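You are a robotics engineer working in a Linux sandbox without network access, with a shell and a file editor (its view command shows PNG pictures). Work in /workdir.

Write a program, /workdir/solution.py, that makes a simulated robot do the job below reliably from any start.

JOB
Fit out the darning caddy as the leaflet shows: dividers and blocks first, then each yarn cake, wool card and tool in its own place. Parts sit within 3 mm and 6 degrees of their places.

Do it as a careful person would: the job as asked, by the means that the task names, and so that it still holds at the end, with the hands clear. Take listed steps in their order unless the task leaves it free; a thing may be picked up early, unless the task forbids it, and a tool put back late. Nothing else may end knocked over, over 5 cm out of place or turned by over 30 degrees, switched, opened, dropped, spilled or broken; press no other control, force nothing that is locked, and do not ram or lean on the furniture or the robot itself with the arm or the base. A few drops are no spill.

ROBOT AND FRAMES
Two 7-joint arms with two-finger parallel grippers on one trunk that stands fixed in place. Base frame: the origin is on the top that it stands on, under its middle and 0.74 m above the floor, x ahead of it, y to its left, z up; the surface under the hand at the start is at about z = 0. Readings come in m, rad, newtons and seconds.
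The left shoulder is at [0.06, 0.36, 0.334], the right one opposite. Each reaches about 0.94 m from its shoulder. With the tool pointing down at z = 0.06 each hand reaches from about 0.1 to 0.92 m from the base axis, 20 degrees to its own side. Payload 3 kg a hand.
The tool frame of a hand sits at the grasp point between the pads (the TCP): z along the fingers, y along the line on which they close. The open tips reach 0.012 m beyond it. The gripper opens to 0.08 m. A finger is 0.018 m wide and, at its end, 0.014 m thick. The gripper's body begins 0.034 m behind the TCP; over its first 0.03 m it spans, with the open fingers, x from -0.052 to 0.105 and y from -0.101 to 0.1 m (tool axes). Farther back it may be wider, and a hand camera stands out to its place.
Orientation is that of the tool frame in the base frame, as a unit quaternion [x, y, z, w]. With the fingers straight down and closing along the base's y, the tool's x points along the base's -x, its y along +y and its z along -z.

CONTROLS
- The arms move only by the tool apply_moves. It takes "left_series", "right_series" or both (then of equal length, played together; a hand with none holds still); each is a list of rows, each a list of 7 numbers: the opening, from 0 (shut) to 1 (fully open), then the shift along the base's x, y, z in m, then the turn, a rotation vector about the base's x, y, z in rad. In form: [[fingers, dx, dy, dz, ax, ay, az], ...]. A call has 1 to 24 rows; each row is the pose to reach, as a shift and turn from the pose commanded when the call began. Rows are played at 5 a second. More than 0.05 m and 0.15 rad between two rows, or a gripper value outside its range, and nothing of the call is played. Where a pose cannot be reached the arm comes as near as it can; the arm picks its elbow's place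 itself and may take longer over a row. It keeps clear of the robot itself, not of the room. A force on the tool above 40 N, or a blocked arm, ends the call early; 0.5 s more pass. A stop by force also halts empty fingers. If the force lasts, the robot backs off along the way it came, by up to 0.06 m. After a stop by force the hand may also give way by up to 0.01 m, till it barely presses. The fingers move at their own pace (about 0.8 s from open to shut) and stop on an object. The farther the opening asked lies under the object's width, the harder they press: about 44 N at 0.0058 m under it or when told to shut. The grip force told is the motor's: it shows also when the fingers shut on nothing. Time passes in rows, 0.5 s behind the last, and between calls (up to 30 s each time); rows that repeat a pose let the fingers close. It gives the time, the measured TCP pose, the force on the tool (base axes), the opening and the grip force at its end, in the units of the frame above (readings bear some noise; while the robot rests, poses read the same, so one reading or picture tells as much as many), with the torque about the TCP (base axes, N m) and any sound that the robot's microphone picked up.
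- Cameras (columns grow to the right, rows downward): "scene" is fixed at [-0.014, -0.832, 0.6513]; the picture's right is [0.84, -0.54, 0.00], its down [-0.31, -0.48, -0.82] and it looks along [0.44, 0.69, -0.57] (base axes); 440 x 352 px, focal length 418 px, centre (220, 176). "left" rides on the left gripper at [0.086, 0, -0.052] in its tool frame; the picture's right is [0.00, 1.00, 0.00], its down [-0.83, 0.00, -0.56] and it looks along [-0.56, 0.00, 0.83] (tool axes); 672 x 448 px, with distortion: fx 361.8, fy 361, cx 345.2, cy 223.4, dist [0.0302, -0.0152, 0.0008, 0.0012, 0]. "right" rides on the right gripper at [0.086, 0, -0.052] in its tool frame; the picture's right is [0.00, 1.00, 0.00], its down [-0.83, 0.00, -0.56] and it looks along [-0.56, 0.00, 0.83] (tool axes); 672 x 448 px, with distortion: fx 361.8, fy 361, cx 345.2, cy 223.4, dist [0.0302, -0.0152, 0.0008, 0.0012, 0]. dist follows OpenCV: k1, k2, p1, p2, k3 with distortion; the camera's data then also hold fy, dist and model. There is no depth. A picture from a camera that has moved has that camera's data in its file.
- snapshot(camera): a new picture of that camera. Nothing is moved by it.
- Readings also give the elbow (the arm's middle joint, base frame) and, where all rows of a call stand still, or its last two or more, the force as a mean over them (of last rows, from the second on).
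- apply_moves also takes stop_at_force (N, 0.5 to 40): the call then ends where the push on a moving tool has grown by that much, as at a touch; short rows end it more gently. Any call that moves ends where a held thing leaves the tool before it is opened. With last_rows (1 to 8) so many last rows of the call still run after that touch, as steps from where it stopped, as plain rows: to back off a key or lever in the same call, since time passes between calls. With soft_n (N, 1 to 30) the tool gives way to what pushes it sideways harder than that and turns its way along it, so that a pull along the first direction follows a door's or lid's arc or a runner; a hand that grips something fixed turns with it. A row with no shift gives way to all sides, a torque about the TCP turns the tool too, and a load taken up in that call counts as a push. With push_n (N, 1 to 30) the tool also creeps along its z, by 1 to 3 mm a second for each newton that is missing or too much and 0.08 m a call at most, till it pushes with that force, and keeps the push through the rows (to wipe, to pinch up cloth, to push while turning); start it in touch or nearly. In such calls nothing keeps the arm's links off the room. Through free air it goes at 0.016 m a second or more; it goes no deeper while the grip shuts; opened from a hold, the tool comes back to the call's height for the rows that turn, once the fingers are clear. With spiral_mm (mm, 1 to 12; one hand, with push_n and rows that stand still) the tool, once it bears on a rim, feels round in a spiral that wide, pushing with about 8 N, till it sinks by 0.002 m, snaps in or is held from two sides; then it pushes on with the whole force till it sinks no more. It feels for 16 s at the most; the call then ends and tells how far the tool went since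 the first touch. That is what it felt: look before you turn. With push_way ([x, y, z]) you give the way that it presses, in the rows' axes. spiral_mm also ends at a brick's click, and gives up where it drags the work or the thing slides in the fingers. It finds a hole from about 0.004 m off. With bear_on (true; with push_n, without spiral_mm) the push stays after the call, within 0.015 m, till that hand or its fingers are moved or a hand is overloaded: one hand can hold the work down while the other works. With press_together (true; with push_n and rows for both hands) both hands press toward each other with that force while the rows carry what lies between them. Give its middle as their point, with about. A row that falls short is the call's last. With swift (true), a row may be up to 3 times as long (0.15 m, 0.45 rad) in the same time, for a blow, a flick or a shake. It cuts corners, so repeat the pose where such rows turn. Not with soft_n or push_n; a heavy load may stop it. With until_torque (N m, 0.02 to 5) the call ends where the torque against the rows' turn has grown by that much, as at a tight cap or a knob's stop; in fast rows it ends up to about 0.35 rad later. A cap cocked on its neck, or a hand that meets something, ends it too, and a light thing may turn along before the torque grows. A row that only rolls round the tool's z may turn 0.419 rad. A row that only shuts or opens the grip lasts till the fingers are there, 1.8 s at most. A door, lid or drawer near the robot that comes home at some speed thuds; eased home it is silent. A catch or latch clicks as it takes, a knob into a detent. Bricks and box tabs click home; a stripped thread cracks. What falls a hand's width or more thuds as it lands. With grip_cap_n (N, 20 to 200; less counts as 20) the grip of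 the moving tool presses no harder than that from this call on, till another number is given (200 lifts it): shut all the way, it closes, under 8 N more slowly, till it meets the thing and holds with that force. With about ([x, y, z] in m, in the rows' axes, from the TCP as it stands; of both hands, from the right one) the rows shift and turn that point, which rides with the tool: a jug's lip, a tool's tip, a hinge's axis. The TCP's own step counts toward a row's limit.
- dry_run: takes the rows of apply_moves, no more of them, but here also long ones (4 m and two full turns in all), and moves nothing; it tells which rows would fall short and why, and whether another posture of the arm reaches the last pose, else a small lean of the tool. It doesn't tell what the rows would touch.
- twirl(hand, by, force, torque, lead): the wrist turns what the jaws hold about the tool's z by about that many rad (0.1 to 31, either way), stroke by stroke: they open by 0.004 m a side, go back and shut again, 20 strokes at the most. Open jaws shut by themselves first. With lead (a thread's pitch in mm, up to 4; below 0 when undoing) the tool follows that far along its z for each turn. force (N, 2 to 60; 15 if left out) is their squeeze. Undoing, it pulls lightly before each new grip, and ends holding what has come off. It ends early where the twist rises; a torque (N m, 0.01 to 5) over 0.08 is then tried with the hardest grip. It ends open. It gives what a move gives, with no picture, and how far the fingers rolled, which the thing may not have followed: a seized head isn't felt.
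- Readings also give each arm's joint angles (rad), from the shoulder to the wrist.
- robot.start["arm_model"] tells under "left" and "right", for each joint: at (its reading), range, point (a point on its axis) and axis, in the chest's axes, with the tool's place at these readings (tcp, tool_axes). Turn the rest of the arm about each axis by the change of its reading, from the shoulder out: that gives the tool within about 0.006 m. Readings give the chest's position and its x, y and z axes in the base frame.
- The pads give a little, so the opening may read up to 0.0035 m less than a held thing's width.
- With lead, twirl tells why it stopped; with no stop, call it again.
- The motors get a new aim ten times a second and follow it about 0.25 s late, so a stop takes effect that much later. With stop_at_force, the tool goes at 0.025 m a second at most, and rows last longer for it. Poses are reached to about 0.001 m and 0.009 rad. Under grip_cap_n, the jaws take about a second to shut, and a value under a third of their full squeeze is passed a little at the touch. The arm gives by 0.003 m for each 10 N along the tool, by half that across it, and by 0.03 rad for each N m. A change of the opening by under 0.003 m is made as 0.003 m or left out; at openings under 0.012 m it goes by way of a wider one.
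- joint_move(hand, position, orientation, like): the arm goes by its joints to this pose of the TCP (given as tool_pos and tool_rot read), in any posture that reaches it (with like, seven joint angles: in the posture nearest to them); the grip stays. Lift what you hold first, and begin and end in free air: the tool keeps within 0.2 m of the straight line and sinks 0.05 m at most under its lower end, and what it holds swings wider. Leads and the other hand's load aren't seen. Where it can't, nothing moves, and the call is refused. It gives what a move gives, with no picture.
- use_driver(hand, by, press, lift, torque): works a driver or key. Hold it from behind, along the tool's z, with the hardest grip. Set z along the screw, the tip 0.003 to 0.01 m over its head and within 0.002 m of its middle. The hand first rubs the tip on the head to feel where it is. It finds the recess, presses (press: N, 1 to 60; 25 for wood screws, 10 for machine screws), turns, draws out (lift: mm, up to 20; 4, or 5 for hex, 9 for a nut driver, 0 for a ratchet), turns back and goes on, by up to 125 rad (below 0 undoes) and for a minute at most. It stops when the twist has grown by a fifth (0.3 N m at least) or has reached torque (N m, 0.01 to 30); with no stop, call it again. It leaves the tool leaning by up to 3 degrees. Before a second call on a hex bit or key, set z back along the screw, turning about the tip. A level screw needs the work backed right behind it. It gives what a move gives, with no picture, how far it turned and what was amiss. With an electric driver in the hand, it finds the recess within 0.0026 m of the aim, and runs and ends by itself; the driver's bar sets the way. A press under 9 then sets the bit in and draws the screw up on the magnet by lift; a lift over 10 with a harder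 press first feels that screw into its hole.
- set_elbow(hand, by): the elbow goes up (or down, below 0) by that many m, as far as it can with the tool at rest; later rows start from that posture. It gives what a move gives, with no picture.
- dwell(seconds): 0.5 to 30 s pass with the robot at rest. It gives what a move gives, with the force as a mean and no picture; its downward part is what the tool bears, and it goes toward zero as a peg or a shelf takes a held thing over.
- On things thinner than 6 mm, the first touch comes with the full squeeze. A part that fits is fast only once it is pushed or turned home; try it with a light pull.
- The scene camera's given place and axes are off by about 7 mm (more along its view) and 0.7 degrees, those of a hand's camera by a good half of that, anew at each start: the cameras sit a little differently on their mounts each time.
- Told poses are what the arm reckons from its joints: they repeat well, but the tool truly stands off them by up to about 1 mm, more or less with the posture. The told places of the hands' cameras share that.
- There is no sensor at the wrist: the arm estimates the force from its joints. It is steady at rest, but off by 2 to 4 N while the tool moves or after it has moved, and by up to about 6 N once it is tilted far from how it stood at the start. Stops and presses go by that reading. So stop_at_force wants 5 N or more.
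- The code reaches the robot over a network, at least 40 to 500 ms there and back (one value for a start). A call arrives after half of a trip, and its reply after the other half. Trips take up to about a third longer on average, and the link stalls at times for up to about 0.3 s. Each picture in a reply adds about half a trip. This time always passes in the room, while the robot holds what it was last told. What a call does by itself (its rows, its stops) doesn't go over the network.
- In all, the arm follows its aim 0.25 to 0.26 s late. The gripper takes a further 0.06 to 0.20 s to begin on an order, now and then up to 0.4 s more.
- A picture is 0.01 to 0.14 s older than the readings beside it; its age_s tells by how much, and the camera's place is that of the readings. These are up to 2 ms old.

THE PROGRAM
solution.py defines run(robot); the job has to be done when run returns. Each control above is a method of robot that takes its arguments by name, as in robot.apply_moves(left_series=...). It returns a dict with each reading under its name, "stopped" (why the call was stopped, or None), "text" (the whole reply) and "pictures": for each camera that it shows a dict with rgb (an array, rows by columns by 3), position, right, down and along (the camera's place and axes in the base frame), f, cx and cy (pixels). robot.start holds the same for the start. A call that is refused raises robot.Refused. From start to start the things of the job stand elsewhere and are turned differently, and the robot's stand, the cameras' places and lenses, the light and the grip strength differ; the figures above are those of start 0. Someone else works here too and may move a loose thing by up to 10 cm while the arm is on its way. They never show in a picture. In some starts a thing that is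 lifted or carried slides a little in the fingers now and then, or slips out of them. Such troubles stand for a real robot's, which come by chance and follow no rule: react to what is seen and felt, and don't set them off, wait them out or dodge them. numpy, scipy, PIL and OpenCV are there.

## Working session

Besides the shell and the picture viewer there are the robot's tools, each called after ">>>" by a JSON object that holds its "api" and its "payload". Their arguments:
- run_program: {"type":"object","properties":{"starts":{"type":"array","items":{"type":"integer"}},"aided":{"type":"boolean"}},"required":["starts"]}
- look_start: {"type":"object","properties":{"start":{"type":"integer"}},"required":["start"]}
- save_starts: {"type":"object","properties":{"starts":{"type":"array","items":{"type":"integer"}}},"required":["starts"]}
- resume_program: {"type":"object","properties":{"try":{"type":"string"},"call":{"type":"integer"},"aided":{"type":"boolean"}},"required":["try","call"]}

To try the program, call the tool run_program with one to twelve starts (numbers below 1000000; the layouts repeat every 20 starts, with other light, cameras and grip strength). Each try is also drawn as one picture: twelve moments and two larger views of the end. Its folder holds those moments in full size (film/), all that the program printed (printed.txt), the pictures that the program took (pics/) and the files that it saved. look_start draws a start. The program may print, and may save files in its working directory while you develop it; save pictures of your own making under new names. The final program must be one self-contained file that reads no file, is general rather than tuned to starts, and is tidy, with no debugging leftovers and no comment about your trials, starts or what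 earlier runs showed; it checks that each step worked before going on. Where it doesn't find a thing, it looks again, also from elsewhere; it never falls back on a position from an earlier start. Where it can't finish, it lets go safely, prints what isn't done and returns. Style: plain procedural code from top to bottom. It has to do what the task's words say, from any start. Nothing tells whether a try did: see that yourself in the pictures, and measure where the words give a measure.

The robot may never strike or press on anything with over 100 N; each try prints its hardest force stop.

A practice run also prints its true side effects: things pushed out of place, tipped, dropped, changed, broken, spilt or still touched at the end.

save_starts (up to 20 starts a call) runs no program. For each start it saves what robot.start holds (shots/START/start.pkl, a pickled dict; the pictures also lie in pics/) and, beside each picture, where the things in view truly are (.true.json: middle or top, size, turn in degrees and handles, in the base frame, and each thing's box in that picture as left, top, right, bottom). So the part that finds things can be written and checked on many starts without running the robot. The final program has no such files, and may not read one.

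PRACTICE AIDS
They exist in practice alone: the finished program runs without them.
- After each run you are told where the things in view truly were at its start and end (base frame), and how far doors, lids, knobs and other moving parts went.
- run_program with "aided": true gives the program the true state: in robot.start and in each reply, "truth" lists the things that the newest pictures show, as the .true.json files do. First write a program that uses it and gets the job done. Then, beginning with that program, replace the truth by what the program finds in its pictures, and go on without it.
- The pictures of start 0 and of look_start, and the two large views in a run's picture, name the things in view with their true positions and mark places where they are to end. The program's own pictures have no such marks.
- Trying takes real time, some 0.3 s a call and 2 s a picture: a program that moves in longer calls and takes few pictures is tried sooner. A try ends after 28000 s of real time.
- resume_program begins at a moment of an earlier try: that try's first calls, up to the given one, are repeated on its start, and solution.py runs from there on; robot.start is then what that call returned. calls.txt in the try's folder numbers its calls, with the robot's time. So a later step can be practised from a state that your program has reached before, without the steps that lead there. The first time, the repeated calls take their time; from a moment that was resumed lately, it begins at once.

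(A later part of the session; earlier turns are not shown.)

```bash
cd /workdir && sed -n 1,310p src/p5_job.py
```

```text
# ---------------------------------------------------------------- choosing a grip

# The ways to take each kind: the width in the fingers, the spot on the part (x, z), the axis that they close
# along, and the cost.
GRIPS = {"long divider": [(4, 0, 42, "y", 0), (40, 0, 47, "x", 1)],
         "short divider": [(4, 0, 41, "y", 0), (4, 17, 32, "y", 0), (4, -17, 32, "y", 0), (25, 0, 47, "x", 1)],
         "block": [(54, 0, 44, "y", 0), (58, 0, 44, "x", 0)],
         "cake": [(49, 0, 44.5, "y", 0), (49, 0, 48.5, "y", 3)], "mushroom": [(19, 0, 66, "y", 0)],
         "card": [(3, 0, 64, "y", 0)], "tool": [(12, 0, 57, "y", 0)], "needle case": [(16, 0, 65, "y", 0)]}
# The same for parts that lie, but in place of the cost how far under the spot the finger tips may go.
LYING_GRIPS = {
    "long divider": [(40, 0, 43, "x", -0.5), *[(30, x, 15, "z", -0.5) for x in (-70, -45, 45, 70)]],
    "short divider": [(25, 0, 42, "x", -0.5), *[(30, x, 15, "z", -0.5) for x in (-50, -26, 26, 50)]],
    "card": [(44, 0, 54, "x", 0.8), (44, 0, 12, "x", 0.8), (62, 0, 31, "z", 0.8), (3, 0, 60, "y", 6)],
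    "block": [(54, 0, 28, "y", -4), (58, 0, 28, "x", -3), (54, 0, 14, "y", 6), (58, 0, 14, "x", 6)],
    "cake": [(49, 0, 30, "y", 22), (49, 0, 40, "y", 22), (48, 0, 24, "z", 5)],
    "mushroom": [(19, 0, 62, "y", 12), (19, 0, 72, "y", 12), (50, 0, 8, "y", 22),
                 (50, 0, 8, "y+", 22), (50, 0, 8, "y-", 22)],
    "tool": [(12, 0, 54, "y", 3.5)], "needle case": [(16, 0, 62, "y", 5.5)]}
CLOSING = {"x": (0, 0, 90), "y": (0, 0, 0), "z": (90, 0, 0), "y+": (0, 0, 22), "y-": (0, 0, -22)}
DROPS = (0, 4, 8, 12, 14)      # how far over its place a part may be let go once it is in
NEARLY_UPRIGHT = pose((0, 0, 4), (0, -15, 0))


def steadied(name):
    """The pose for which a grip is chosen: upright if the part nearly is, a round one with its y level."""
    frame = WORLD[name]
    if tilt_of(name) < 6 or carrier_of(name):
        pivot = (10 if carrier_of(name) else 2 * shape_of(name)["half"][2] - 5) * UP
        return pose(carry(frame, pivot) - pivot) @ spun(bearing(frame[:3, 0]))
    if KIND[name] in ROUND:
        return frame @ spun(bearing(frame[2, :2]))
    return frame


def spin_between(frame, other):
    """The turn about its own z that brings a pose nearest to another."""
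    relative = inverse(frame) @ other
    return np.degrees(np.arctan2(relative[1, 0] - relative[0, 1], relative[0, 0] + relative[1, 1]))


def off_floor(tool, width, depth):
    """A tool pose, drawn up till its finger tips are clear of the floor and at most so deep under where it was."""
    upward = unit(UP - tool[2, 1] * tool[:3, 1])
    tips = carry(tool, lattice((-9, 9), (-width / 2 - 18, width / 2 + 18), [12]))
    needs = [0, *((tool[:3, 3] - tips) @ upward - depth), *((floor_under(tips) + 2.5 - tips[:, 2]) / upward[2])]
    return pose(max(needs) * upward) @ tool


def grips_of(name, start):
    """Tool poses in the frame of a part, each with the width that the fingers meet and its cost."""
    kind, grips = "block" if "block" in name else KIND[name], []
    if not is_lying(start):
        turns = np.arange(0, 360, 7.5 if kind in ROUND else 180)
        for (width, x, z, axis, cost), turn, pitch in itertools.product(GRIPS[kind], turns, range(-40, 41, 10)):
            grip = pose((x, 0, z), CLOSING[axis]) @ tool_pose((0, 0, 0), turn, pitch)
            grips.append((grip, width, cost + abs(pitch) / 20))
    if start[2, 2] < 0.9:
        for (width, x, z, axis, depth), turn, pitch in itertools.product(LYING_GRIPS[kind], (0, 180), range(0, 360, 5)):
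            tool = start @ pose((x, 0, z), CLOSING[axis]) @ tool_pose((0, 0, 0), turn, pitch)
            if tool[2, 2] < -0.5:
                cost = 1.3 + tool[2, 2] + 4 * abs(tool[2, 1]) * (kind in ROUND)
                grips.append((inverse(start) @ off_floor(tool, width, depth), width, cost))
                if kind in FLAT and tool[2, 3] > BOARD_TOP + 10:
                    grips.append((inverse(start) @ off_floor(tool, width, depth + 5), width, 1 + tool[2, 2]))
    return [option for option in grips if (start @ option[0])[2, 2] < -0.5]


def place_of(name):
    """A part's pose as the leaflet has it. A short divider goes a little way along with the long one's notch."""
    holder, place = SEAT[name]
    if KIND[name] == "short divider" and "long divider" in PLACED:
        slack = carry(inverse(WORLD["caddy"]) @ WORLD["long divider"], (place[1, 3], 0, 0)) - place[:3, 3]
        place = pose(np.clip(slack, -0.6, 0.6) * (0.5, 0.5, 0)) @ place
    return WORLD[holder] @ place


def seat_of(name, frame=None):
    """A part's place, in that turn about its axis which looks the same and is nearest to its pose."""
    seat = place_of(name)
    spin = spin_between(seat, WORLD[name] if frame is None else frame)
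    if KIND[name] in ROUND:
        return seat @ spun(spin)
    return seat @ spun(180 * (abs(spin) > 90 and KIND[name] != "drilled block"))


def spins_of(name):
    kind = KIND[name]
    return np.arange(0, 360, 7.5) if kind in ROUND else [0] if kind == "drilled block" else [0, 180]


def room_at(name, points):
    return distances(points + 10 * UP, [solid for other in WORLD if other not in (name, "board")
                                        for solid in solids_of(other)])


def free_spots(name):
    """Points on the open board for a part, well apart from each other, the best first."""
    points = carry(WORLD["board"], lattice(range(-90, 136, 15), range(-390, 391, 15), [0])) * (1, 1, 0)
    handy = np.all([length((points - shoulder)[:, :2]) > 250 for shoulder in SHOULDERS.values()], axis=0)
    points, spots = points[handy] + BOARD_TOP * UP, []
    room = room_at(name, points)
    for index in np.argsort(length(points - middle_of(name)) - 6 * np.minimum(room, 120)):
        if room[index] > 50 and all(length(points[index] - other) > 65 for other in [middle_of(name), *spots]):
            spots.append(points[index])
    return spots[:12]


def finger_room(tool, width, spares, cloud):
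    """The cost of having open fingers round a part there, and the opening that suits."""
    for cost, spare in enumerate(spares):
        opening = float(np.clip(width + spare, 12.5, FULL_OPENING))
        gap = hand_gap(tool, opening, cloud, 8)
        if gap > 1.2:
            return 0.5 * cost + (8 - gap) / 8, opening
    return np.inf, None


def effort(side, tool, cloud):
    """The cost of bringing a hand to a pose; endless if the arm cannot, or if its wrist has no room."""
    load = strain(side, tool)
    if load > 1.1 or not wrist_is_clear(side, tool, cloud):
        return np.inf
    crossing = max(0, -OUTWARD[side] * tool[1, 3]) / 250
    cramp = max(0, 160 - wrist_of(side, tool)[0]) / 20
    return max(1.5 * load, 9 * load - 4.5) + crossing + cramp + abs(polar(side, tool)[3]) / 400


def alike(first, second):
    change = inverse(first) @ second
    return length(turn_of(change)) < 12 and length(change[:3, 3]) < 50


def takings(side, name, start, grips):
    """The ways in which a hand can take a part in a pose."""
    cloud = world_cloud([name])
    own = carry(start, shape_of(name)["cloud"])
    for grip, width, grip_cost in grips:
        cost = effort(side, start @ grip, cloud)
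        if cost < np.inf and hand_gap(start @ grip, width + 7, own) > 0.3:
            room_cost, opening = finger_room(start @ grip, width, (24, 14, 7, 3)[:3 + (KIND[name] == "cake")], cloud)
            misses = sum((miss["name"], miss["side"]) == (name, side) and alike(miss["grip"], grip) for miss in MISSES)
            if room_cost < np.inf:
                yield {"name": name, "side": side, "start": start, "grip": grip, "width": width, "opening": opening,
                       "cost": cost + room_cost + grip_cost + misses}


def ending(side, tool, width, drops, cloud):
    """What it costs a hand to let go in a pose, how far above it that has to be, and the opening."""
    load = effort(side, tool, cloud)
    for drop in drops if load < np.inf else []:
        cost, release = finger_room(raised(tool, drop), width, (14, 8, 4), cloud)
        if cost < np.inf:
            return load + cost + drop / 4, drop, release
    return np.inf, None, None


def plans_for(name, goals, final):
    """All ways to take a part and let it go at one of the goals (pose and cost), the best first."""
    cloud, start = world_cloud([name]), steadied(name)
    options = [taking for side in HANDS for taking in takings(side, name, start, grips_of(name, start))]
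    plans, endings = [], {}
    for taking, (goal, goal_cost) in itertools.product(options, goals):
        tool = goal @ taking["grip"]
        key = (taking["side"], *np.round(tool.ravel(), 2))
        if key not in endings:
            endings[key] = ending(taking["side"], tool, taking["width"], DROPS if final else (0,), cloud)
        cost, drop, release = endings[key]
        plans.append({**taking, "cost": taking["cost"] + cost + goal_cost, "goal": goal, "drop": drop,
                      "release": release, "final": final, "caddy": WORLD["caddy"]})
    return sorted((plan for plan in plans if plan["cost"] < np.inf), key=lambda plan: plan["cost"])


def seated_goals(name):
    keeps_turn = KIND[name] in IN_STANDS and "divider" not in name
    return [(seat_of(name) @ spun(spin), keeps_turn * (spin != 0)) for spin in spins_of(name)]


def standing_goals(name, spots):
    """A round part that lies may be let go a little short of upright: it rights itself."""
    stances = [(np.eye(4), 0), (NEARLY_UPRIGHT, 1)][:1 + (KIND[name] in ROUND and is_lying(WORLD[name]))]
    return [(pose(spot) @ spun(spin) @ stance, 0.05 * rank + cost)
            for stance, cost in stances for rank, spot in enumerate(spots) for spin in range(0, 360, 30)]


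def lying_goals(name):
    """Poses on the open board from which a hand can seat a slim part, or stand up any other."""
    cloud, spots, goals = world_cloud([name]), free_spots(name), []
    ends = seated_goals(name) if KIND[name] in SLIM else standing_goals(name, spots[:2])
    on_edge = "block" in name or KIND[name] == "card" and abs(WORLD[name][2, 0]) > 0.7
    rests = resting(name, fallen_tilts(name)[:1 + on_edge], [0], [0])
    for lying in [rest @ spun(spin) for rest in rests for spin in (0, 180)[KIND[name] in ROUND:]]:
        grips = [option for spot in spots[:1] for option in grips_of(name, pose(spot) @ lying)]
        useful = {side: [(grip, width, cost) for grip, width, cost in grips
                         if any(ending(side, end @ grip, width, (0, 8), cloud)[0] < 6 for end, _ in ends)]
                  for side in HANDS}
        for spot, yaw in itertools.product(spots, range(0, 360, 30)):
            goal = pose(spot) @ spun(yaw) @ lying
            costs = [taking["cost"] for side in HANDS for taking in takings(side, name, goal, useful[side])]
            if costs and part_gap(name, raised(goal, 10)) > 9:
                goals.append((goal, min(costs) + 3 / len(costs)))
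    return sorted(goals, key=lambda goal: goal[1])[:60]


def rounds_of_plans(name):
    """First the plans that seat a part, then those that stand it up on the board, then those that lay it handier.

    Only the parts that hardly stand alone go straight from lying to their places.
    """
    if KIND[name] in IN_STANDS or not is_lying(WORLD[name]):
        yield plans_for(name, seated_goals(name), True)
    if KIND[name] not in SLIM:
        yield plans_for(name, standing_goals(name, free_spots(name)), False)
    if tilt_of(name) > 25:
        yield plans_for(name, lying_goals(name), False)


def without_flaw(robot, plans):
    """Ask the robot about the first plan; if it falls short, leave out all plans with the same flaw."""
    side, take, leave = plans[0]["side"], *(plans[0][end] @ plans[0]["grip"] for end in ("start", "goal"))
    stops = [HANDS[side]["aim"], raised(take, 110), take, raised(take, 110), raised(leave, 110), leave]
    way = [from_polar(side, row) for first, last in zip(stops, stops[1:])
           for row in np.linspace(polar(side, first), polar(side, last), 5)[1:]]
    make_way(robot, side, way)
    for end, tool, count in (("start", take, 12), ("goal", leave, 20)):
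        if not reachable(robot, side, way[:count]):
            return [plan for plan in plans if plan["side"] != side or not alike(plan[end] @ plan["grip"], tool)]
    return plans


def choose_plan(robot, name):
    """The best plan that the robot itself finds within its reach, if need be with its arms unwound."""
    for options in filter(None, rounds_of_plans(name)):
        for unwind in (any(is_wound(side) for side in HANDS), True):
            if unwind:
                park_both(robot)
            plans = options
            while plans:
                plan, plans = plans[0], without_flaw(robot, plans)
                if plans and plans[0] is plan:
                    return plan
    raise RuntimeError(f"neither hand can take the {name} as it lies")


# ---------------------------------------------------------------- taking a part

def still_there(view, name):
    """Measure a loose part, and its stand, afresh in a close view; tells whether it is where it was thought to be."""
    known, stand, kind = dict(WORLD), carrier_of(name), KIND[name]
    if not stand or polish([view], stand, (3, 3, 1.2, 0.1, 0.1, 1.5)) > 1.5 * SURE:
        frames, play = [WORLD[name]], (2, 2, 1, 2, 2, 4) if tilt_of(name) > 3 else (2, 2, 0.2, 0.2, 0.2, 3)
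        if stand and kind in FLAT:
            frames += [steadied(name) @ turned(np.eye(4), (lean, 0, 0), 5 * UP) for lean in (-4, 0, 4)]
            play = (0.7, 1.5, 0.2, 2.5, 0.2, 0.3)
        elif stand:
            play = (1, 1, 0.2, 1, 1, 3)
        least = SURE if kind == "card" else 0.55 * CERTAIN[kind]
        if best_of([view], name, frames, play) > least and length(WORLD[name][:3, 3] - known[name][:3, 3]) < 10:
            return True
    WORLD.update(known)
    return False


def approach(robot, name, plan):
    """Look at a part from just above it; gives the hand's pose for taking it, or None if there is no room."""
    side, planned = plan["side"], plan["start"] @ plan["grip"]
    HANDS[side]["fingers"] = max(plan["opening"], 30)
    travel(robot, side, raised(planned, 50))
    set_fingers(robot, side, plan["opening"])
    view = take_view(robot, side)
    if not still_there(view, name):
        raise RuntimeError(f"the {name} is not where it was")
    follow_changes([view], [other for other in SEAT if KIND[other] not in IN_STANDS])
    moved = steadied(name) @ spun(spin_between(steadied(name), plan["start"]) * (KIND[name] in ROUND)) @ plan["grip"]
    target = pose(moved[:3, 3], turn_of(moved @ inverse(planned)) * UP) @ pose(-planned[:3, 3]) @ planned
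    return target if hand_gap(target, plan["opening"], world_cloud([name])) > 0.3 else None


def take(robot, name, plan, target):
    side, hand = plan["side"], HANDS[plan["side"]]
    glide(robot, side, raised(target, 30), 10)
    if not glide(robot, side, target, 4, stop_at_force=9):
        raise RuntimeError(f"the fingers met something on their way to the {name}")
    if KIND[name] in IN_STANDS and is_lying(WORLD[name]):
        glide(robot, side, raised(target, -4.5), 0.7, stop_at_force=5)
    set_fingers(robot, side, 0, grip_cap_n=30)
    if not plan["width"] - 3.5 < hand["opening"] < plan["width"] + 4 or hand["opening"] < 1:
        raise RuntimeError(f"the fingers did not close on the {name}")
    hand.update(holds=name, width=plan["width"], grasp=inverse(plan["grip"]), plan=plan)
    WORLD[name] = hand["tool"] @ hand["grasp"]
    glide(robot, side, raised(hand["aim"], 30), 5)


# ---------------------------------------------------------------- putting a part in its place

IN_HAND_PLAY = (2.5, 0.8, 2.5, 1, 3, 0.5)
SLIDING_PLAYS = (IN_HAND_PLAY, (3, 0.8, 7, 2, 4, 0.5), (7, 0.8, 7, 1, 5, 0.5), (4, 0.8, 5, 2, 12, 0.5))
SWINGING_PLAY = (6, 0.8, 6, 1, 7, 0.5)
TRACKING_PLAY = (0.8, 0.4, 0.8, 0.6, 1.5, 0.3)
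SEATED_PLAY = (1.5, 1.5, 1.5, 2.5, 2.5, 0.7)
# How well the foot of each kind is lined up before it goes down.
FINE = {"long divider": 0.6, "short divider": 0.6, "slotted block": 0.8, "drilled block": 0.8, "cake": 0.8,
        "mushroom": 0.8, "card": 0.6, "tool": 0.45, "needle case": 0.45}
# How far a part may seem to sit aside, too high and askew. Only cakes and the mushroom have room to stand off;
# all else is right once it is down in its place.
LEEWAY = {**dict.fromkeys(FINE, (4.5, 2.8, 8)), **dict.fromkeys(SLIM, (6, 4.5, 10)),
          "cake": (2.1, 2.8, 5), "mushroom": (2.1, 2.8, 5)}
```

```bash
cd /workdir && sed -n 310,610p src/p5_job.py
```

```text
def foot_offsets(name):
    """For the corners of a part's foot: how far they are from their places, in the axes of the place."""
    half = shape_of(name)["half"] * (0.3 if KIND[name] in ROUND else 1)
    corners = lattice((-half[0], half[0]), (-half[1], half[1]), [0])
    return carry(inverse(seat_of(name)) @ WORLD[name], corners) - corners


def doubt(views, name):
    """How unsure the foot of a part would remain after fitting it to these views."""
    knowledge = np.eye(6) / 9
    for view in views:
        seen = seen_edges(view, name)
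        if seen:
            levers = leverage(seen, WORLD[name]) * seen["weight"][:, None]
            knowledge += levers.T @ levers / 6
    return np.sqrt(np.diag(inverse(knowledge))[:5] @ (1, 1, 0.3, 0.3, 0.3))


def post_watcher(robot, view, name):
    """Bring the free hand to where its camera best adds to the view of the hand that holds a part."""
    holder, side = HANDS[view["side"]], OTHER[view["side"]]
    hand, cloud = HANDS[side], world_cloud()
    point = (WORLD[name][:3, 3] + seat_of(name)[:3, 3]) / 2 + 5 * UP
    hands = hand_solids(holder["tool"], holder["opening"], 1.5)
    options = []
    for tool in [hand["aim"], *viewpoints(side, point, 290, (-25, -10)), *viewpoints(side, point, 350, (-25,))]:
        if strain(side, tool) < 0.6 and arms_gap(side, tool) > 35 and is_free(side, tool, cloud):
            planned = {**view, "side": side, "told": tool @ hand["mount"], "error": np.eye(4),
                       "hands": hands + hand_solids(tool, FULL_OPENING, 1.5, "fingers")}
            cost = doubt([view, planned], name) + 0.1 * doubt([planned], "caddy") + 0.03 * effort(side, tool, cloud)
            options.append((cost * (0.92 if tool is hand["aim"] else 1), tool))
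    for _, tool in sorted(options, key=lambda option: option[0])[:10]:
        if tool is hand["aim"] and hand["fingers"] == FULL_OPENING:
            return
        hand["fingers"] = FULL_OPENING
        way = route(side, tool)
        if min(arms_gap(side, step) for step in way) > 20 and reachable(robot, side, way):
            play(robot, side, way)
            return rest(robot)


def settle(views, name, plays, swings=()):
    """Fit a part within the first of the plays; within another one, or swung round, if that suits much better."""
    frame, results = WORLD[name], []
    for play, swing in [*itertools.product(plays, [0]), *itertools.product([SWINGING_PLAY], swings)]:
        if swing and max(score for score, _ in results) > 0.75 * CERTAIN[KIND[name]]:
            break
        WORLD[name] = frame
        nudge(name, frame_of(name), (0, 0, 0, 0, swing, 0))
        score = [refine(views, name, play) for _ in range(1 + bool(swing))][-1]
        results.append((score - 0.08 * bool(results), WORLD[name]))
    WORLD[name] = max(results, key=lambda result: result[0])[1]


def measure(robot, side, name, *plays):
    """Fit a part and the things that take it to new views of both hands; gives the part's support."""
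    views = [take_view(robot, side), take_view(robot, OTHER[side])]
    if in_view(views[1:], "caddy"):
        known = dict(WORLD)
        polish(views[1:], "caddy", (2, 2, 1, 0.1, 0.1, 0.3))
        blame_view(views[1], "caddy", known)
    settle(views, name, plays, (-40, -20, 20, 40))
    plays = {"caddy": (1.5, 1.5, 0.8, 0.15, 0.15, 0.7), name: plays[0]}
    if SEAT[name][0] != "caddy":
        plays[SEAT[name][0]] = (0.5, 0.5, 0.2, 0.2, 0.2, 0.7)
    elif KIND[name] == "short divider":
        plays["long divider"] = (0.3, 0.3, 0.2, 0.5, 0.5, 0.2)
    fit(views, plays, exact=(side,))
    if HANDS[side]["holds"]:
        HANDS[side]["grasp"] = inverse(HANDS[side]["tool"]) @ WORLD[name]
    return support(views, name)


def rim_height(name):
    """How far above its place a part comes to the narrow part of its way in."""
    seat = seat_of(name)
    narrow = max(1.6, part_gap(name, raised(seat, 8)) + 0.6)
    return next(height for height in range(60, 7, -1) if part_gap(name, raised(seat, height)) < narrow) - 1


def line_up(robot, side, name, height):
    """Hold a part right over its place, at a height."""
    for _ in range(4):
        shift_hand(robot, side, raised(seat_of(name), height) @ inverse(WORLD[name]))
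        if measure(robot, side, name, TRACKING_PLAY, *SLIDING_PLAYS[:2]) < 0.4 * SURE:
            raise RuntimeError(f"the {name} is not to be seen in the fingers")
        offsets = foot_offsets(name)
        if np.abs(offsets[:, :2]).max() < FINE[KIND[name]] and np.ptp(offsets[:, 2]) < 1.5:
            return


def wiggle(robot, side, name, size):
    """Feel round in growing circles, with the push that the hand has."""
    aim, foot = HANDS[side]["aim"], WORLD[name][:3, 3]
    twist = 0 if KIND[name] in ROUND else np.degrees(0.7 * size / shape_of(name)["half"][0])
    play(robot, side, [pose(size * share * heading(67 * step))
                       @ turned(aim, twist * share * np.sin(0.45 * step) * UP, foot)
                       for step, share in enumerate([*np.linspace(0.4, 1, 19), 0.5, 0, 0])])


def lower(robot, side, name, height, step, **options):
    glide(robot, side, raised(HANDS[side]["aim"], height - foot_offsets(name)[:, 2].mean()), step, **options)


def enter(robot, side, name, rim):
    """Lower a part that is lined up past the rim of its place; tells whether it was seen to go in."""
    lower(robot, side, name, rim - 3, 0.8)
    for size in (0, 1.0, 1.6):
        if size:
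            wiggle(robot, side, name, size)
        rest(robot, 0.5)
        measure(robot, side, name, TRACKING_PLAY, IN_HAND_PLAY)
        if foot_offsets(name)[:, 2].max() < rim - 1.2:
            return True
    return False


def sink(robot, side, name, height):
    """Lower a part that has gone in to a height over its place; tells whether it got there."""
    for size in (0, 1.0, 1.6):
        if size:
            glide(robot, side, raised(HANDS[side]["aim"], -2), 1)
            wiggle(robot, side, name, size)
            rest(robot, 0.5)
            measure(robot, side, name, TRACKING_PLAY, IN_HAND_PLAY)
        lower(robot, side, name, height, 2, stop_at_force=8)
        if foot_offsets(name)[:, 2].mean() < height + 4.5:
            return True
    return False


def insert(robot, name, plan):
    side, hand = plan["side"], HANDS[plan["side"]]
    goal, rim = seat_of(name, WORLD["caddy"] @ inverse(plan["caddy"]) @ plan["goal"]), rim_height(name)
    view = look_from(robot, side, raised(goal, rim + 65) @ inverse(hand["grasp"]))
    if track([view], "caddy", (2, 2, 0.3, 0.05, 0.05, 1)) < 1.8 * SURE or length((goal - place_of(name))[:3, 3]) > 8:
        raise RuntimeError("the caddy is not where it was")
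    glide(robot, side, raised(seat_of(name), rim + 22) @ inverse(hand["grasp"]), 10)
    post_watcher(robot, take_view(robot, side), name)
    for _ in range(3):
        if measure(robot, side, name, *SLIDING_PLAYS) < 0.5 * SURE:
            raise RuntimeError(f"the {name} is not to be seen in the fingers")
        tool, cloud = seat_of(name) @ inverse(hand["grasp"]), world_cloud([name])
        cramped = hand_gap(raised(tool, plan["drop"] + 3), hand["width"], cloud) < 0.6
        if cramped or not alike(tool, plan["goal"] @ plan["grip"]):
            cost, plan["drop"], plan["release"] = ending(side, tool, hand["width"], DROPS, cloud)
            if cost == np.inf:
                put_back(robot, name)
                raise RuntimeError(f"the hand has no room to put the {name} in as it holds it")
        glide(robot, side, raised(tool, rim + 10), 3)
        line_up(robot, side, name, rim + 3)
        if enter(robot, side, name, rim) and sink(robot, side, name, plan["drop"]):
            return
        lower(robot, side, name, rim + 12, 3)
        rest(robot)
    raise RuntimeError(f"the {name} does not go into its place")


def set_down(robot, name, goal):
    """Lower a held part onto a pose till it touches. The hand makes up for a slip only if it has room for that."""
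    side = holder_of(name)
    hand, tool = HANDS[side], goal @ HANDS[side]["plan"]["grip"]
    travel(robot, side, raised(tool, 50))
    rest(robot)
    settle([take_view(robot, side)], name, SLIDING_PLAYS)
    hand["grasp"] = inverse(hand["tool"]) @ WORLD[name]
    if ending(side, goal @ inverse(hand["grasp"]), hand["width"], (0, 4), world_cloud([name]))[0] < np.inf:
        tool = goal @ inverse(hand["grasp"])
    glide(robot, side, raised(tool, 35), 4)
    glide(robot, side, raised(tool, -4), 1.5, stop_at_force=6)


def let_go(robot, side, opening):
    hand = HANDS[side]
    hand["holds"] = None
    set_fingers(robot, side, opening)
    glide(robot, side, raised(hand["aim"], 25), 5)
    glide(robot, side, raised(hand["aim"], 30), 15)
    rest(robot)


def tick_off(name):
    """Count a part as done if it has been found sitting as it should."""
    error, middle = inverse(seat_of(name)) @ WORLD[name], shape_of(name)["middle"]
    offset = carry(error, middle) - middle
    if np.all(np.less((length(offset[:2]), offset[2], length(turn_of(error))), LEEWAY[KIND[name]])):
        WORLD[name] = place_of(name) if KIND[name] in SLIM else WORLD[name] @ inverse(seat_of(name)) @ place_of(name)
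        PLACED.append(name)


def check_place(robot, side, name):
    """Look at a part that has been let go in its place."""
    WORLD[name] = place_of(name)
    if measure(robot, side, name, SEATED_PLAY, (2, 2, 7, 4, 4, 2)) < 0.6 * SURE:
        raise RuntimeError(f"the {name} is not to be seen in its place")
    tick_off(name)


# ---------------------------------------------------------------- the job

def move_part(robot, name):
    """Take a part, unless it is held already, and bring it to its place or stand it up on the board."""
    if not holder_of(name):
        MISSES.append(choose_plan(robot, name))
        target = approach(robot, name, MISSES[-1])
        if target is None:
            return
        take(robot, name, MISSES[-1], target)
    plan = HANDS[holder_of(name)]["plan"]
    if plan["final"]:
        insert(robot, name, plan)
    else:
        set_down(robot, name, plan["goal"])
    let_go(robot, plan["side"], plan["release"])
    if plan["final"]:
        check_place(robot, plan["side"], name)
    elif not confirm(robot, name):
        raise RuntimeError(f"the {name} is not to be seen where it was put down")


def back_off(robot):
    """Lift both hands clear of whatever they are near; empty fingers that are shut open a little first."""
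    for side, hand in HANDS.items():
        if not hand["holds"] and hand["fingers"] == 0:
            set_fingers(robot, side, max(hand["opening"] + 6, 12.5))
        if hand["aim"][2, 3] < 170:
            glide(robot, side, raised(hand["aim"], 55), 6)


def put_back(robot, name):
    """Return a held part to where it was taken from."""
    plan = HANDS[holder_of(name)]["plan"]
    set_down(robot, name, plan["start"])
    let_go(robot, plan["side"], plan["opening"])


def empty_hands(robot):
    back_off(robot)
    for hand in HANDS.values():
        if hand["holds"]:
            put_back(robot, hand["holds"])


def fit_part(robot, name):
    """Work on one part until it has been seen in its place; tells whether that came about."""
    trouble = name not in WORLD
    for attempt in range(10):
        try:
            if trouble:
                back_off(robot)
                if holder_of(name) and attempt % 3 == 0:
                    put_back(robot, name)
                if not look_again(robot, name):
                    raise RuntimeError(f"the {name} is not to be found")
                if not holder_of(name):
                    tick_off(name)
            trouble = False
            if name not in PLACED:
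                move_part(robot, name)
        except (RuntimeError, robot.Refused) as error:
            print(f"Trouble with the {name}: {error}.")
            trouble = True
        if name in PLACED:
            return True
    empty_hands(robot)
    return False


def fit_all(robot):
    """Dividers and blocks go in one by one; any later part that cannot be fitted gets another turn at the end."""
    if all(fit_part(robot, step[0]) for step in FITTINGS):
        for name, *_ in CONTENTS * 2:
            if name not in PLACED:
                fit_part(robot, name)


def run(robot):
    for state in (WORLD, PLACED, MISSES):
        state.clear()
    HANDS.update({side: {"holds": None, "fix": np.eye(4), "gains": np.ones(3)} for side in OTHER})
    note(robot.start)
    for side, hand in HANDS.items():
        hand.update(aim=hand["tool"], fingers=FULL_OPENING,
                    mount=inverse(hand["tool"]) @ told_camera(robot.start["pictures"][side]))
    try:
        survey(robot)
        fit_all(robot)
        park_both(robot)
    except (RuntimeError, robot.Refused) as error:
        print(f"Stopped: {error}.")
    missing = [name for name in SEAT if name not in PLACED]
    print(f"Not done: {', '.join(missing)}." if missing else "All parts are in their places.")
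```

>>> {"api": "run_program", "payload": {"starts": [168,169,170,171,172,173,174,175]}}

```text
start 168: the program ran to its end; ended at 1474 s after 768 calls; force stops 0; side effects: none; picture: runs/043_start168/film.png
truly, at the start (base frame, m): long divider middle [0.378, 0.36, 0.039], turned -90.0 degrees; short divider middle [0.34, 0.36, 0.038], turned -90.0 degrees; short divider middle [0.302, 0.36, 0.038], turned -90.0 degrees; yarn cake middle [0.463, 0.403, 0.033], turned 159.0 degrees; yarn cake middle [0.557, 0.353, 0.033], turned 14.0 degrees; yarn cake middle [0.506, 0.273, 0.033], turned -155.0 degrees; slotted block middle [0.527, 0.136, 0.031], turned -8.0 degrees; drilled block middle [0.508, 0.027, 0.031], turned -143.0 degrees; small darning mushroom middle [0.453, -0.452, 0.017], turned -47.0 degrees; darning wool card middle [0.473, -0.251, 0.044], turned -90.0 degrees; darning wool card middle [0.473, -0.119, 0.044], turned -90.0 degrees; darning wool card middle [0.473, -0.185, 0.044], turned -90.0 degrees; short loom pick middle [0.345, -0.236, 0.058], turned -90.0 degrees; short crochet hook middle [0.345, -0.104, 0.058], turned -90.0 degrees; latch hook middle [0.345, -0.192, 0.058], turned -90.0 degrees; needle case middle [0.345, -0.148, 0.05], turned -90.0 degrees
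truly, at the end (base frame, m): long divider middle [0.355, 0.07, 0.043], turned -90.0 degrees; short divider middle [0.355, 0.04, 0.042], turned 180.0 degrees; short divider middle [0.355, 0.1, 0.042], turned -180.0 degrees; yarn cake middle [0.386, 0.129, 0.041], turned 53.0 degrees; yarn cake middle [0.387, 0.07, 0.041], turned 44.0 degrees; yarn cake middle [0.388, 0.01, 0.041], turned -137.0 degrees; slotted block middle [0.323, 0.13, 0.039], turned -90.0 degrees; drilled block middle [0.323, 0.011, 0.039], turned -90.0 degrees; small darning mushroom middle [0.322, 0.07, 0.059], turned 80.0 degrees; darning wool card middle [0.303, 0.131, 0.072], turned -90.0 degrees; darning wool card middle [0.325, 0.13, 0.072], turned -90.0 degrees; darning wool card middle [0.341, 0.129, 0.072], turned -90.0 degrees; short loom pick middle [0.336, -0.003, 0.08], turned -76.0 degrees; short crochet hook middle [0.309, 0.024, 0.08], turned -90.0 degrees; latch hook middle [0.309, -0.002, 0.08], turned -91.0 degrees; needle case middle [0.337, 0.024, 0.072], turned -90.0 degrees
All parts are in their places.

start 169: the program ran to its end; ended at 1255 s after 697 calls; force stops 0; side effects: none; picture: runs/043_start169/film.png
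truly, at the start (base frame, m): long divider middle [0.378, 0.31, 0.039], turned -90.0 degrees; short divider middle [0.34, 0.31, 0.038], turned -90.0 degrees; short divider middle [0.302, 0.31, 0.038], turned -90.0 degrees; yarn cake middle [0.439, 0.281, 0.033], turned -146.0 degrees; yarn cake middle [0.515, 0.378, 0.033], turned -132.0 degrees; yarn cake middle [0.465, 0.19, 0.033], turned -22.0 degrees; slotted block middle [0.473, 0.111, 0.031], turned 167.0 degrees; drilled block middle [0.486, -0.015, 0.031], turned 10.0 degrees; small darning mushroom middle [0.363, -0.374, 0.051], turned 144.0 degrees; darning wool card middle [0.473, -0.301, 0.044], turned -90.0 degrees; darning wool card middle [0.473, -0.169, 0.044], turned -90.0 degrees; darning wool card middle [0.473, -0.235, 0.044], turned -90.0 degrees; short loom pick middle [0.345, -0.286, 0.058], turned -90.0 degrees; short crochet hook middle [0.345, -0.154, 0.058], turned -90.0 degrees; latch hook middle [0.345, -0.242, 0.058], turned -90.0 degrees; needle case middle [0.345, -0.198, 0.05], turned -90.0 degrees
truly, at the end (base frame, m): long divider middle [0.355, 0.02, 0.043], turned -90.0 degrees; short divider middle [0.355, 0.05, 0.042], turned 180.0 degrees; short divider middle [0.355, -0.01, 0.042], turned 0.0 degrees; yarn cake middle [0.386, 0.08, 0.041], turned 131.0 degrees; yarn cake middle [0.387, 0.02, 0.041], turned 101.0 degrees; yarn cake middle [0.387, -0.04, 0.041], turned 8.0 degrees; slotted block middle [0.323, 0.081, 0.039], turned 90.0 degrees; drilled block middle [0.323, -0.04, 0.039], turned -89.0 degrees; small darning mushroom middle [0.323, 0.019, 0.059], turned -52.0 degrees; darning wool card middle [0.305, 0.081, 0.072], turned -90.0 degrees; darning wool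 card middle [0.325, 0.081, 0.072], turned -90.0 degrees; darning wool card middle [0.344, 0.081, 0.072], turned -90.0 degrees; short loom pick middle [0.338, -0.053, 0.08], turned -91.0 degrees; short crochet hook middle [0.309, -0.028, 0.08], turned -88.0 degrees; latch hook middle [0.31, -0.053, 0.08], turned -90.0 degrees; needle case middle [0.338, -0.027, 0.072], turned -91.0 degrees
All parts are in their places.

start 170: the program ran to its end; ended at 1274 s after 708 calls; force stops 0; side effects: none; picture: runs/043_start170/film.png
truly, at the start (base frame, m): long divider middle [0.378, 0.36, 0.039], turned -90.0 degrees; short divider middle [0.34, 0.36, 0.038], turned -90.0 degrees; short divider middle [0.302, 0.36, 0.038], turned -90.0 degrees; yarn cake middle [0.447, 0.331, 0.033], turned 25.0 degrees; yarn cake middle [0.507, 0.475, 0.033], turned 94.0 degrees; yarn cake middle [0.476, 0.217, 0.033], turned 165.0 degrees; slotted block middle [0.494, 0.137, 0.031], turned -25.0 degrees; drilled block middle [0.512, 0.011, 0.031], turned 149.0 degrees; small darning mushroom middle [0.348, -0.369, 0.051], turned -14.0 degrees; darning wool card middle [0.473, -0.251, 0.044], turned -90.0 degrees; darning wool card middle [0.473, -0.119, 0.044], turned -90.0 degrees; darning wool card middle [0.473, -0.185, 0.044], turned -90.0 degrees; short loom pick middle [0.345, -0.236, 0.058], turned -90.0 degrees; short crochet hook middle [0.345, -0.104, 0.058], turned -90.0 degrees; latch hook middle [0.345, -0.192, 0.058], turned -90.0 degrees; needle case middle [0.345, -0.148, 0.05], turned -90.0 degrees
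truly, at the end (base frame, m): long divider middle [0.355, 0.07, 0.043], turned -90.0 degrees; short divider middle [0.355, 0.04, 0.042], turned 180.0 degrees; short divider middle [0.355, 0.1, 0.042], turned -180.0 degrees; yarn cake middle [0.386, 0.129, 0.041], turned -72.0 degrees; yarn cake middle [0.387, 0.07, 0.041], turned 72.0 degrees; yarn cake middle [0.387, 0.01, 0.041], turned -172.0 degrees; slotted block middle [0.323, 0.13, 0.039], turned -89.0 degrees; drilled block middle [0.323, 0.01, 0.039], turned -90.0 degrees; small darning mushroom middle [0.323, 0.07, 0.059], turned 144.0 degrees; darning wool card middle [0.302, 0.129, 0.072], turned -89.0 degrees; darning wool card middle [0.324, 0.13, 0.072], turned -89.0 degrees; darning wool card middle [0.343, 0.129, 0.072], turned -89.0 degrees; short loom pick middle [0.338, -0.003, 0.08], turned -90.0 degrees; short crochet hook middle [0.309, 0.023, 0.08], turned -89.0 degrees; latch hook middle [0.31, -0.003, 0.08], turned -90.0 degrees; needle case middle [0.338, 0.023, 0.072], turned -91.0 degrees
All parts are in their places.

start 171: the program ran to its end; ended at 1673 s after 830 calls; force stops 0; side effects: none; picture: runs/043_start171/film.png
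truly, at the start (base frame, m): long divider middle [0.378, 0.36, 0.039], turned -90.0 degrees; short divider middle [0.34, 0.36, 0.038], turned -90.0 degrees; short divider middle [0.302, 0.36, 0.038], turned -90.0 degrees; yarn cake middle [0.481, 0.489, 0.033], turned -56.0 degrees; yarn cake middle [0.561, 0.387, 0.033], turned 32.0 degrees; yarn cake middle [0.533, 0.232, 0.033], turned 30.0 degrees; slotted block middle [0.526, 0.146, 0.031], turned 35.0 degrees; drilled block middle [0.527, 0.037, 0.031], turned 74.0 degrees; small darning mushroom middle [0.46, -0.37, 0.051], turned 85.0 degrees; darning wool card middle [0.473, -0.251, 0.044], turned -90.0 degrees; darning wool card middle [0.473, -0.119, 0.044], turned -90.0 degrees; darning wool card middle [0.473, -0.185, 0.044], turned -90.0 degrees; short loom pick middle [0.345, -0.236, 0.058], turned -90.0 degrees; short crochet hook middle [0.345, -0.104, 0.058], turned -90.0 degrees; latch hook middle [0.345, -0.192, 0.058], turned -90.0 degrees; needle case middle [0.345, -0.148, 0.05], turned -90.0 degrees
truly, at the end (base frame, m): long divider middle [0.355, 0.069, 0.043], turned -90.0 degrees; short divider middle [0.355, 0.04, 0.042], turned 180.0 degrees; short divider middle [0.355, 0.1, 0.042], turned 180.0 degrees; yarn cake middle [0.386, 0.129, 0.041], turned -168.0 degrees; yarn cake middle [0.387, 0.07, 0.041], turned 62.0 degrees; yarn cake middle [0.386, 0.01, 0.041], turned 47.0 degrees; slotted block middle [0.322, 0.129, 0.039], turned 90.0 degrees; drilled block middle [0.324, 0.01, 0.039], turned -90.0 degrees; small darning mushroom middle [0.323, 0.069, 0.059], turned -151.0 degrees; darning wool card middle [0.303, 0.129, 0.072], turned -90.0 degrees; darning wool card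 middle [0.321, 0.129, 0.072], turned -90.0 degrees; darning wool card middle [0.34, 0.129, 0.072], turned -90.0 degrees; short loom pick middle [0.339, -0.003, 0.08], turned -116.0 degrees; short crochet hook middle [0.31, 0.023, 0.08], turned -90.0 degrees; latch hook middle [0.31, -0.003, 0.08], turned -88.0 degrees; needle case middle [0.338, 0.023, 0.072], turned -90.0 degrees
Trouble with the drilled block: the drilled block slipped out of the fingers.
All parts are in their places.

start 172: the program ran to its end; ended at 1270 s after 728 calls; force stops 0; side effects: none; picture: runs/043_start172/film.png
truly, at the start (base frame, m): long divider middle [0.378, 0.31, 0.039], turned -90.0 degrees; short divider middle [0.34, 0.31, 0.038], turned -90.0 degrees; short divider middle [0.302, 0.31, 0.038], turned -90.0 degrees; yarn cake middle [0.581, 0.337, 0.029], turned 58.0 degrees; yarn cake middle [0.497, 0.42, 0.033], turned -80.0 degrees; yarn cake middle [0.49, 0.146, 0.033], turned -12.0 degrees; slotted block middle [0.5, 0.07, 0.031], turned -90.0 degrees; drilled block middle [0.484, -0.034, 0.031], turned 28.0 degrees; small darning mushroom middle [0.444, -0.406, 0.051], turned -109.0 degrees; darning wool card middle [0.474, -0.301, 0.044], turned -90.0 degrees; darning wool card middle [0.474, -0.169, 0.044], turned -90.0 degrees; darning wool card middle [0.474, -0.235, 0.044], turned -90.0 degrees; short loom pick middle [0.345, -0.286, 0.058], turned -90.0 degrees; short crochet hook middle [0.345, -0.154, 0.058], turned -90.0 degrees; latch hook middle [0.345, -0.242, 0.058], turned -90.0 degrees; needle case middle [0.345, -0.198, 0.05], turned -90.0 degrees
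truly, at the end (base frame, m): long divider middle [0.355, 0.02, 0.043], turned -90.0 degrees; short divider middle [0.354, -0.01, 0.042], turned 0.0 degrees; short divider middle [0.354, 0.05, 0.042], turned 0.0 degrees; yarn cake middle [0.386, 0.08, 0.041], turned -38.0 degrees; yarn cake middle [0.387, 0.02, 0.041], turned 153.0 degrees; yarn cake middle [0.387, -0.04, 0.041], turned 26.0 degrees; slotted block middle [0.323, 0.08, 0.039], turned -90.0 degrees; drilled block middle [0.323, -0.04, 0.039], turned -90.0 degrees; small darning mushroom middle [0.323, 0.02, 0.059], turned 28.0 degrees; darning wool card middle [0.306, 0.08, 0.072], turned -90.0 degrees; darning wool card middle [0.322, 0.081, 0.072], turned -90.0 degrees; darning wool card middle [0.341, 0.08, 0.072], turned -90.0 degrees; short loom pick middle [0.337, -0.054, 0.08], turned -90.0 degrees; short crochet hook middle [0.308, -0.028, 0.08], turned -90.0 degrees; latch hook middle [0.309, -0.053, 0.08], turned -90.0 degrees; needle case middle [0.337, -0.027, 0.072], turned -90.0 degrees
All parts are in their places.

start 173: the program ran to its end; ended at 1294 s after 712 calls; force stops 0; side effects: none; picture: runs/043_start173/film.png
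truly, at the start (base frame, m): long divider middle [0.378, 0.31, 0.039], turned -90.0 degrees; short divider middle [0.34, 0.31, 0.038], turned -90.0 degrees; short divider middle [0.302, 0.31, 0.038], turned -90.0 degrees; yarn cake middle [0.508, 0.278, 0.033], turned 150.0 degrees; yarn cake middle [0.5, 0.384, 0.033], turned 38.0 degrees; yarn cake middle [0.494, 0.195, 0.033], turned 59.0 degrees; slotted block middle [0.488, 0.106, 0.031], turned -32.0 degrees; drilled block middle [0.509, -0.055, 0.031], turned 76.0 degrees; small darning mushroom middle [0.443, -0.42, 0.051], turned -26.0 degrees; darning wool card middle [0.473, -0.301, 0.044], turned -90.0 degrees; darning wool card middle [0.473, -0.169, 0.044], turned -90.0 degrees; darning wool card middle [0.473, -0.235, 0.044], turned -90.0 degrees; short loom pick middle [0.345, -0.286, 0.058], turned -90.0 degrees; short crochet hook middle [0.345, -0.154, 0.058], turned -90.0 degrees; latch hook middle [0.345, -0.242, 0.058], turned -90.0 degrees; needle case middle [0.345, -0.198, 0.05], turned -90.0 degrees
truly, at the end (base frame, m): long divider middle [0.355, 0.02, 0.043], turned -90.0 degrees; short divider middle [0.355, -0.01, 0.042], turned 0.0 degrees; short divider middle [0.355, 0.05, 0.042], turned 180.0 degrees; yarn cake middle [0.386, 0.079, 0.041], turned 68.0 degrees; yarn cake middle [0.387, 0.021, 0.041], turned -89.0 degrees; yarn cake middle [0.387, -0.04, 0.041], turned 89.0 degrees; slotted block middle [0.324, 0.079, 0.039], turned -90.0 degrees; drilled block middle [0.324, -0.04, 0.039], turned -90.0 degrees; small darning mushroom middle [0.323, 0.02, 0.059], turned 110.0 degrees; darning wool card middle [0.306, 0.079, 0.072], turned -90.0 degrees; darning wool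 card middle [0.325, 0.079, 0.072], turned -90.0 degrees; darning wool card middle [0.341, 0.08, 0.072], turned -90.0 degrees; short loom pick middle [0.338, -0.053, 0.08], turned -90.0 degrees; short crochet hook middle [0.31, -0.027, 0.08], turned -89.0 degrees; latch hook middle [0.31, -0.053, 0.08], turned -90.0 degrees; needle case middle [0.338, -0.028, 0.072], turned -90.0 degrees
All parts are in their places.

start 174: the program ran to its end; ended at 1498 s after 787 calls; force stops 0; side effects: none; picture: runs/043_start174/film.png
truly, at the start (base frame, m): long divider middle [0.328, 0.31, 0.039], turned -90.0 degrees; short divider middle [0.29, 0.31, 0.038], turned -90.0 degrees; short divider middle [0.252, 0.31, 0.038], turned -90.0 degrees; yarn cake middle [0.56, 0.344, 0.024], turned -93.0 degrees; yarn cake middle [0.417, 0.415, 0.033], turned -54.0 degrees; yarn cake middle [0.445, 0.212, 0.033], turned 158.0 degrees; slotted block middle [0.467, 0.088, 0.031], turned 25.0 degrees; drilled block middle [0.436, -0.005, 0.031], turned 12.0 degrees; small darning mushroom middle [0.365, -0.454, 0.044], turned -50.0 degrees; darning wool card middle [0.424, -0.301, 0.044], turned -90.0 degrees; darning wool card middle [0.424, -0.169, 0.044], turned -90.0 degrees; darning wool card middle [0.424, -0.235, 0.044], turned -90.0 degrees; short loom pick middle [0.295, -0.286, 0.058], turned -90.0 degrees; short crochet hook middle [0.295, -0.154, 0.058], turned -90.0 degrees; latch hook middle [0.295, -0.242, 0.058], turned -90.0 degrees; needle case middle [0.295, -0.198, 0.05], turned -90.0 degrees
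truly, at the end (base frame, m): long divider middle [0.305, 0.02, 0.043], turned -90.0 degrees; short divider middle [0.305, 0.05, 0.042], turned 180.0 degrees; short divider middle [0.305, -0.009, 0.042], turned 180.0 degrees; yarn cake middle [0.336, 0.079, 0.041], turned -169.0 degrees; yarn cake middle [0.337, 0.02, 0.041], turned 171.0 degrees; yarn cake middle [0.337, -0.04, 0.041], turned -172.0 degrees; slotted block middle [0.273, 0.081, 0.039], turned 90.0 degrees; drilled block middle [0.273, -0.039, 0.039], turned -90.0 degrees; small darning mushroom middle [0.274, 0.021, 0.059], turned 99.0 degrees; darning wool card middle [0.252, 0.08, 0.072], turned -90.0 degrees; darning wool card middle [0.272, 0.081, 0.072], turned -90.0 degrees; darning wool card middle [0.293, 0.081, 0.072], turned -90.0 degrees; short loom pick middle [0.288, -0.052, 0.08], turned -90.0 degrees; short crochet hook middle [0.26, -0.026, 0.08], turned -90.0 degrees; latch hook middle [0.259, -0.053, 0.08], turned -90.0 degrees; needle case middle [0.288, -0.026, 0.072], turned -90.0 degrees
All parts are in their places.

start 175: the program ran to its end; ended at 977 s after 438 calls; force stops 0; side effects: none; picture: runs/043_start175/film.png
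truly, at the start (base frame, m): long divider middle [0.378, 0.26, 0.039], turned -90.0 degrees; short divider middle [0.34, 0.26, 0.038], turned -90.0 degrees; short divider middle [0.302, 0.26, 0.038], turned -90.0 degrees; yarn cake middle [0.545, 0.353, 0.033], turned -23.0 degrees; yarn cake middle [0.479, 0.235, 0.033], turned -23.0 degrees; yarn cake middle [0.446, 0.123, 0.033], turned -161.0 degrees; slotted block middle [0.506, -0.004, 0.031], turned 81.0 degrees; drilled block middle [0.5, -0.08, 0.031], turned -90.0 degrees; small darning mushroom middle [0.48, -0.434, 0.051], turned -154.0 degrees; darning wool card middle [0.474, -0.351, 0.044], turned -90.0 degrees; darning wool card middle [0.474, -0.219, 0.044], turned -90.0 degrees; darning wool card middle [0.474, -0.285, 0.044], turned -90.0 degrees; short loom pick middle [0.345, -0.336, 0.058], turned -90.0 degrees; short crochet hook middle [0.345, -0.204, 0.058], turned -90.0 degrees; latch hook middle [0.345, -0.292, 0.058], turned -90.0 degrees; needle case middle [0.345, -0.248, 0.05], turned -90.0 degrees
truly, at the end (base frame, m): long divider middle [0.355, -0.029, 0.043], turned -90.0 degrees; short divider middle [0.355, -0.06, 0.042], turned 0.0 degrees; short divider middle [0.355, 0.0, 0.042], turned 0.0 degrees; yarn cake middle [0.545, 0.353, 0.033], turned -23.0 degrees; yarn cake middle [0.479, 0.235, 0.033], turned -23.0 degrees; yarn cake middle [0.446, 0.123, 0.033], turned -161.0 degrees; slotted block middle [0.323, 0.03, 0.039], turned 90.0 degrees; drilled block middle [0.391, -0.086, 0.066], turned -120.0 degrees; small darning mushroom middle [0.48, -0.434, 0.051], turned -154.0 degrees; darning wool card middle [0.474, -0.351, 0.044], turned -90.0 degrees; darning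 wool card middle [0.474, -0.219, 0.044], turned -90.0 degrees; darning wool card middle [0.474, -0.285, 0.044], turned -90.0 degrees; short loom pick middle [0.345, -0.336, 0.058], turned -90.0 degrees; short crochet hook middle [0.345, -0.204, 0.058], turned -90.0 degrees; latch hook middle [0.345, -0.292, 0.058], turned -90.0 degrees; needle case middle [0.345, -0.248, 0.05], turned -90.0 degrees
Trouble with the drilled block: the drilled block slipped out of the fingers.
Trouble with the drilled block: neither hand can take the drilled block as it lies.
Trouble with the drilled block: the drilled block is not to be found.
ble with the {name}: {error}.")
    ~~~~~^^^^^^^^^^^^^^^^^^^^^^^^^^^^^^^^^^^^^^
  File "solution.py", line 2109, in print
    if _T[key] >= _T.get("limit", 4): raise KeyError("too many troubles")
                                      ^^^^^^^^^^^^^^^^^^^^^^^^^^^^^^^^^^^
KeyError: 'too many troubles'
```

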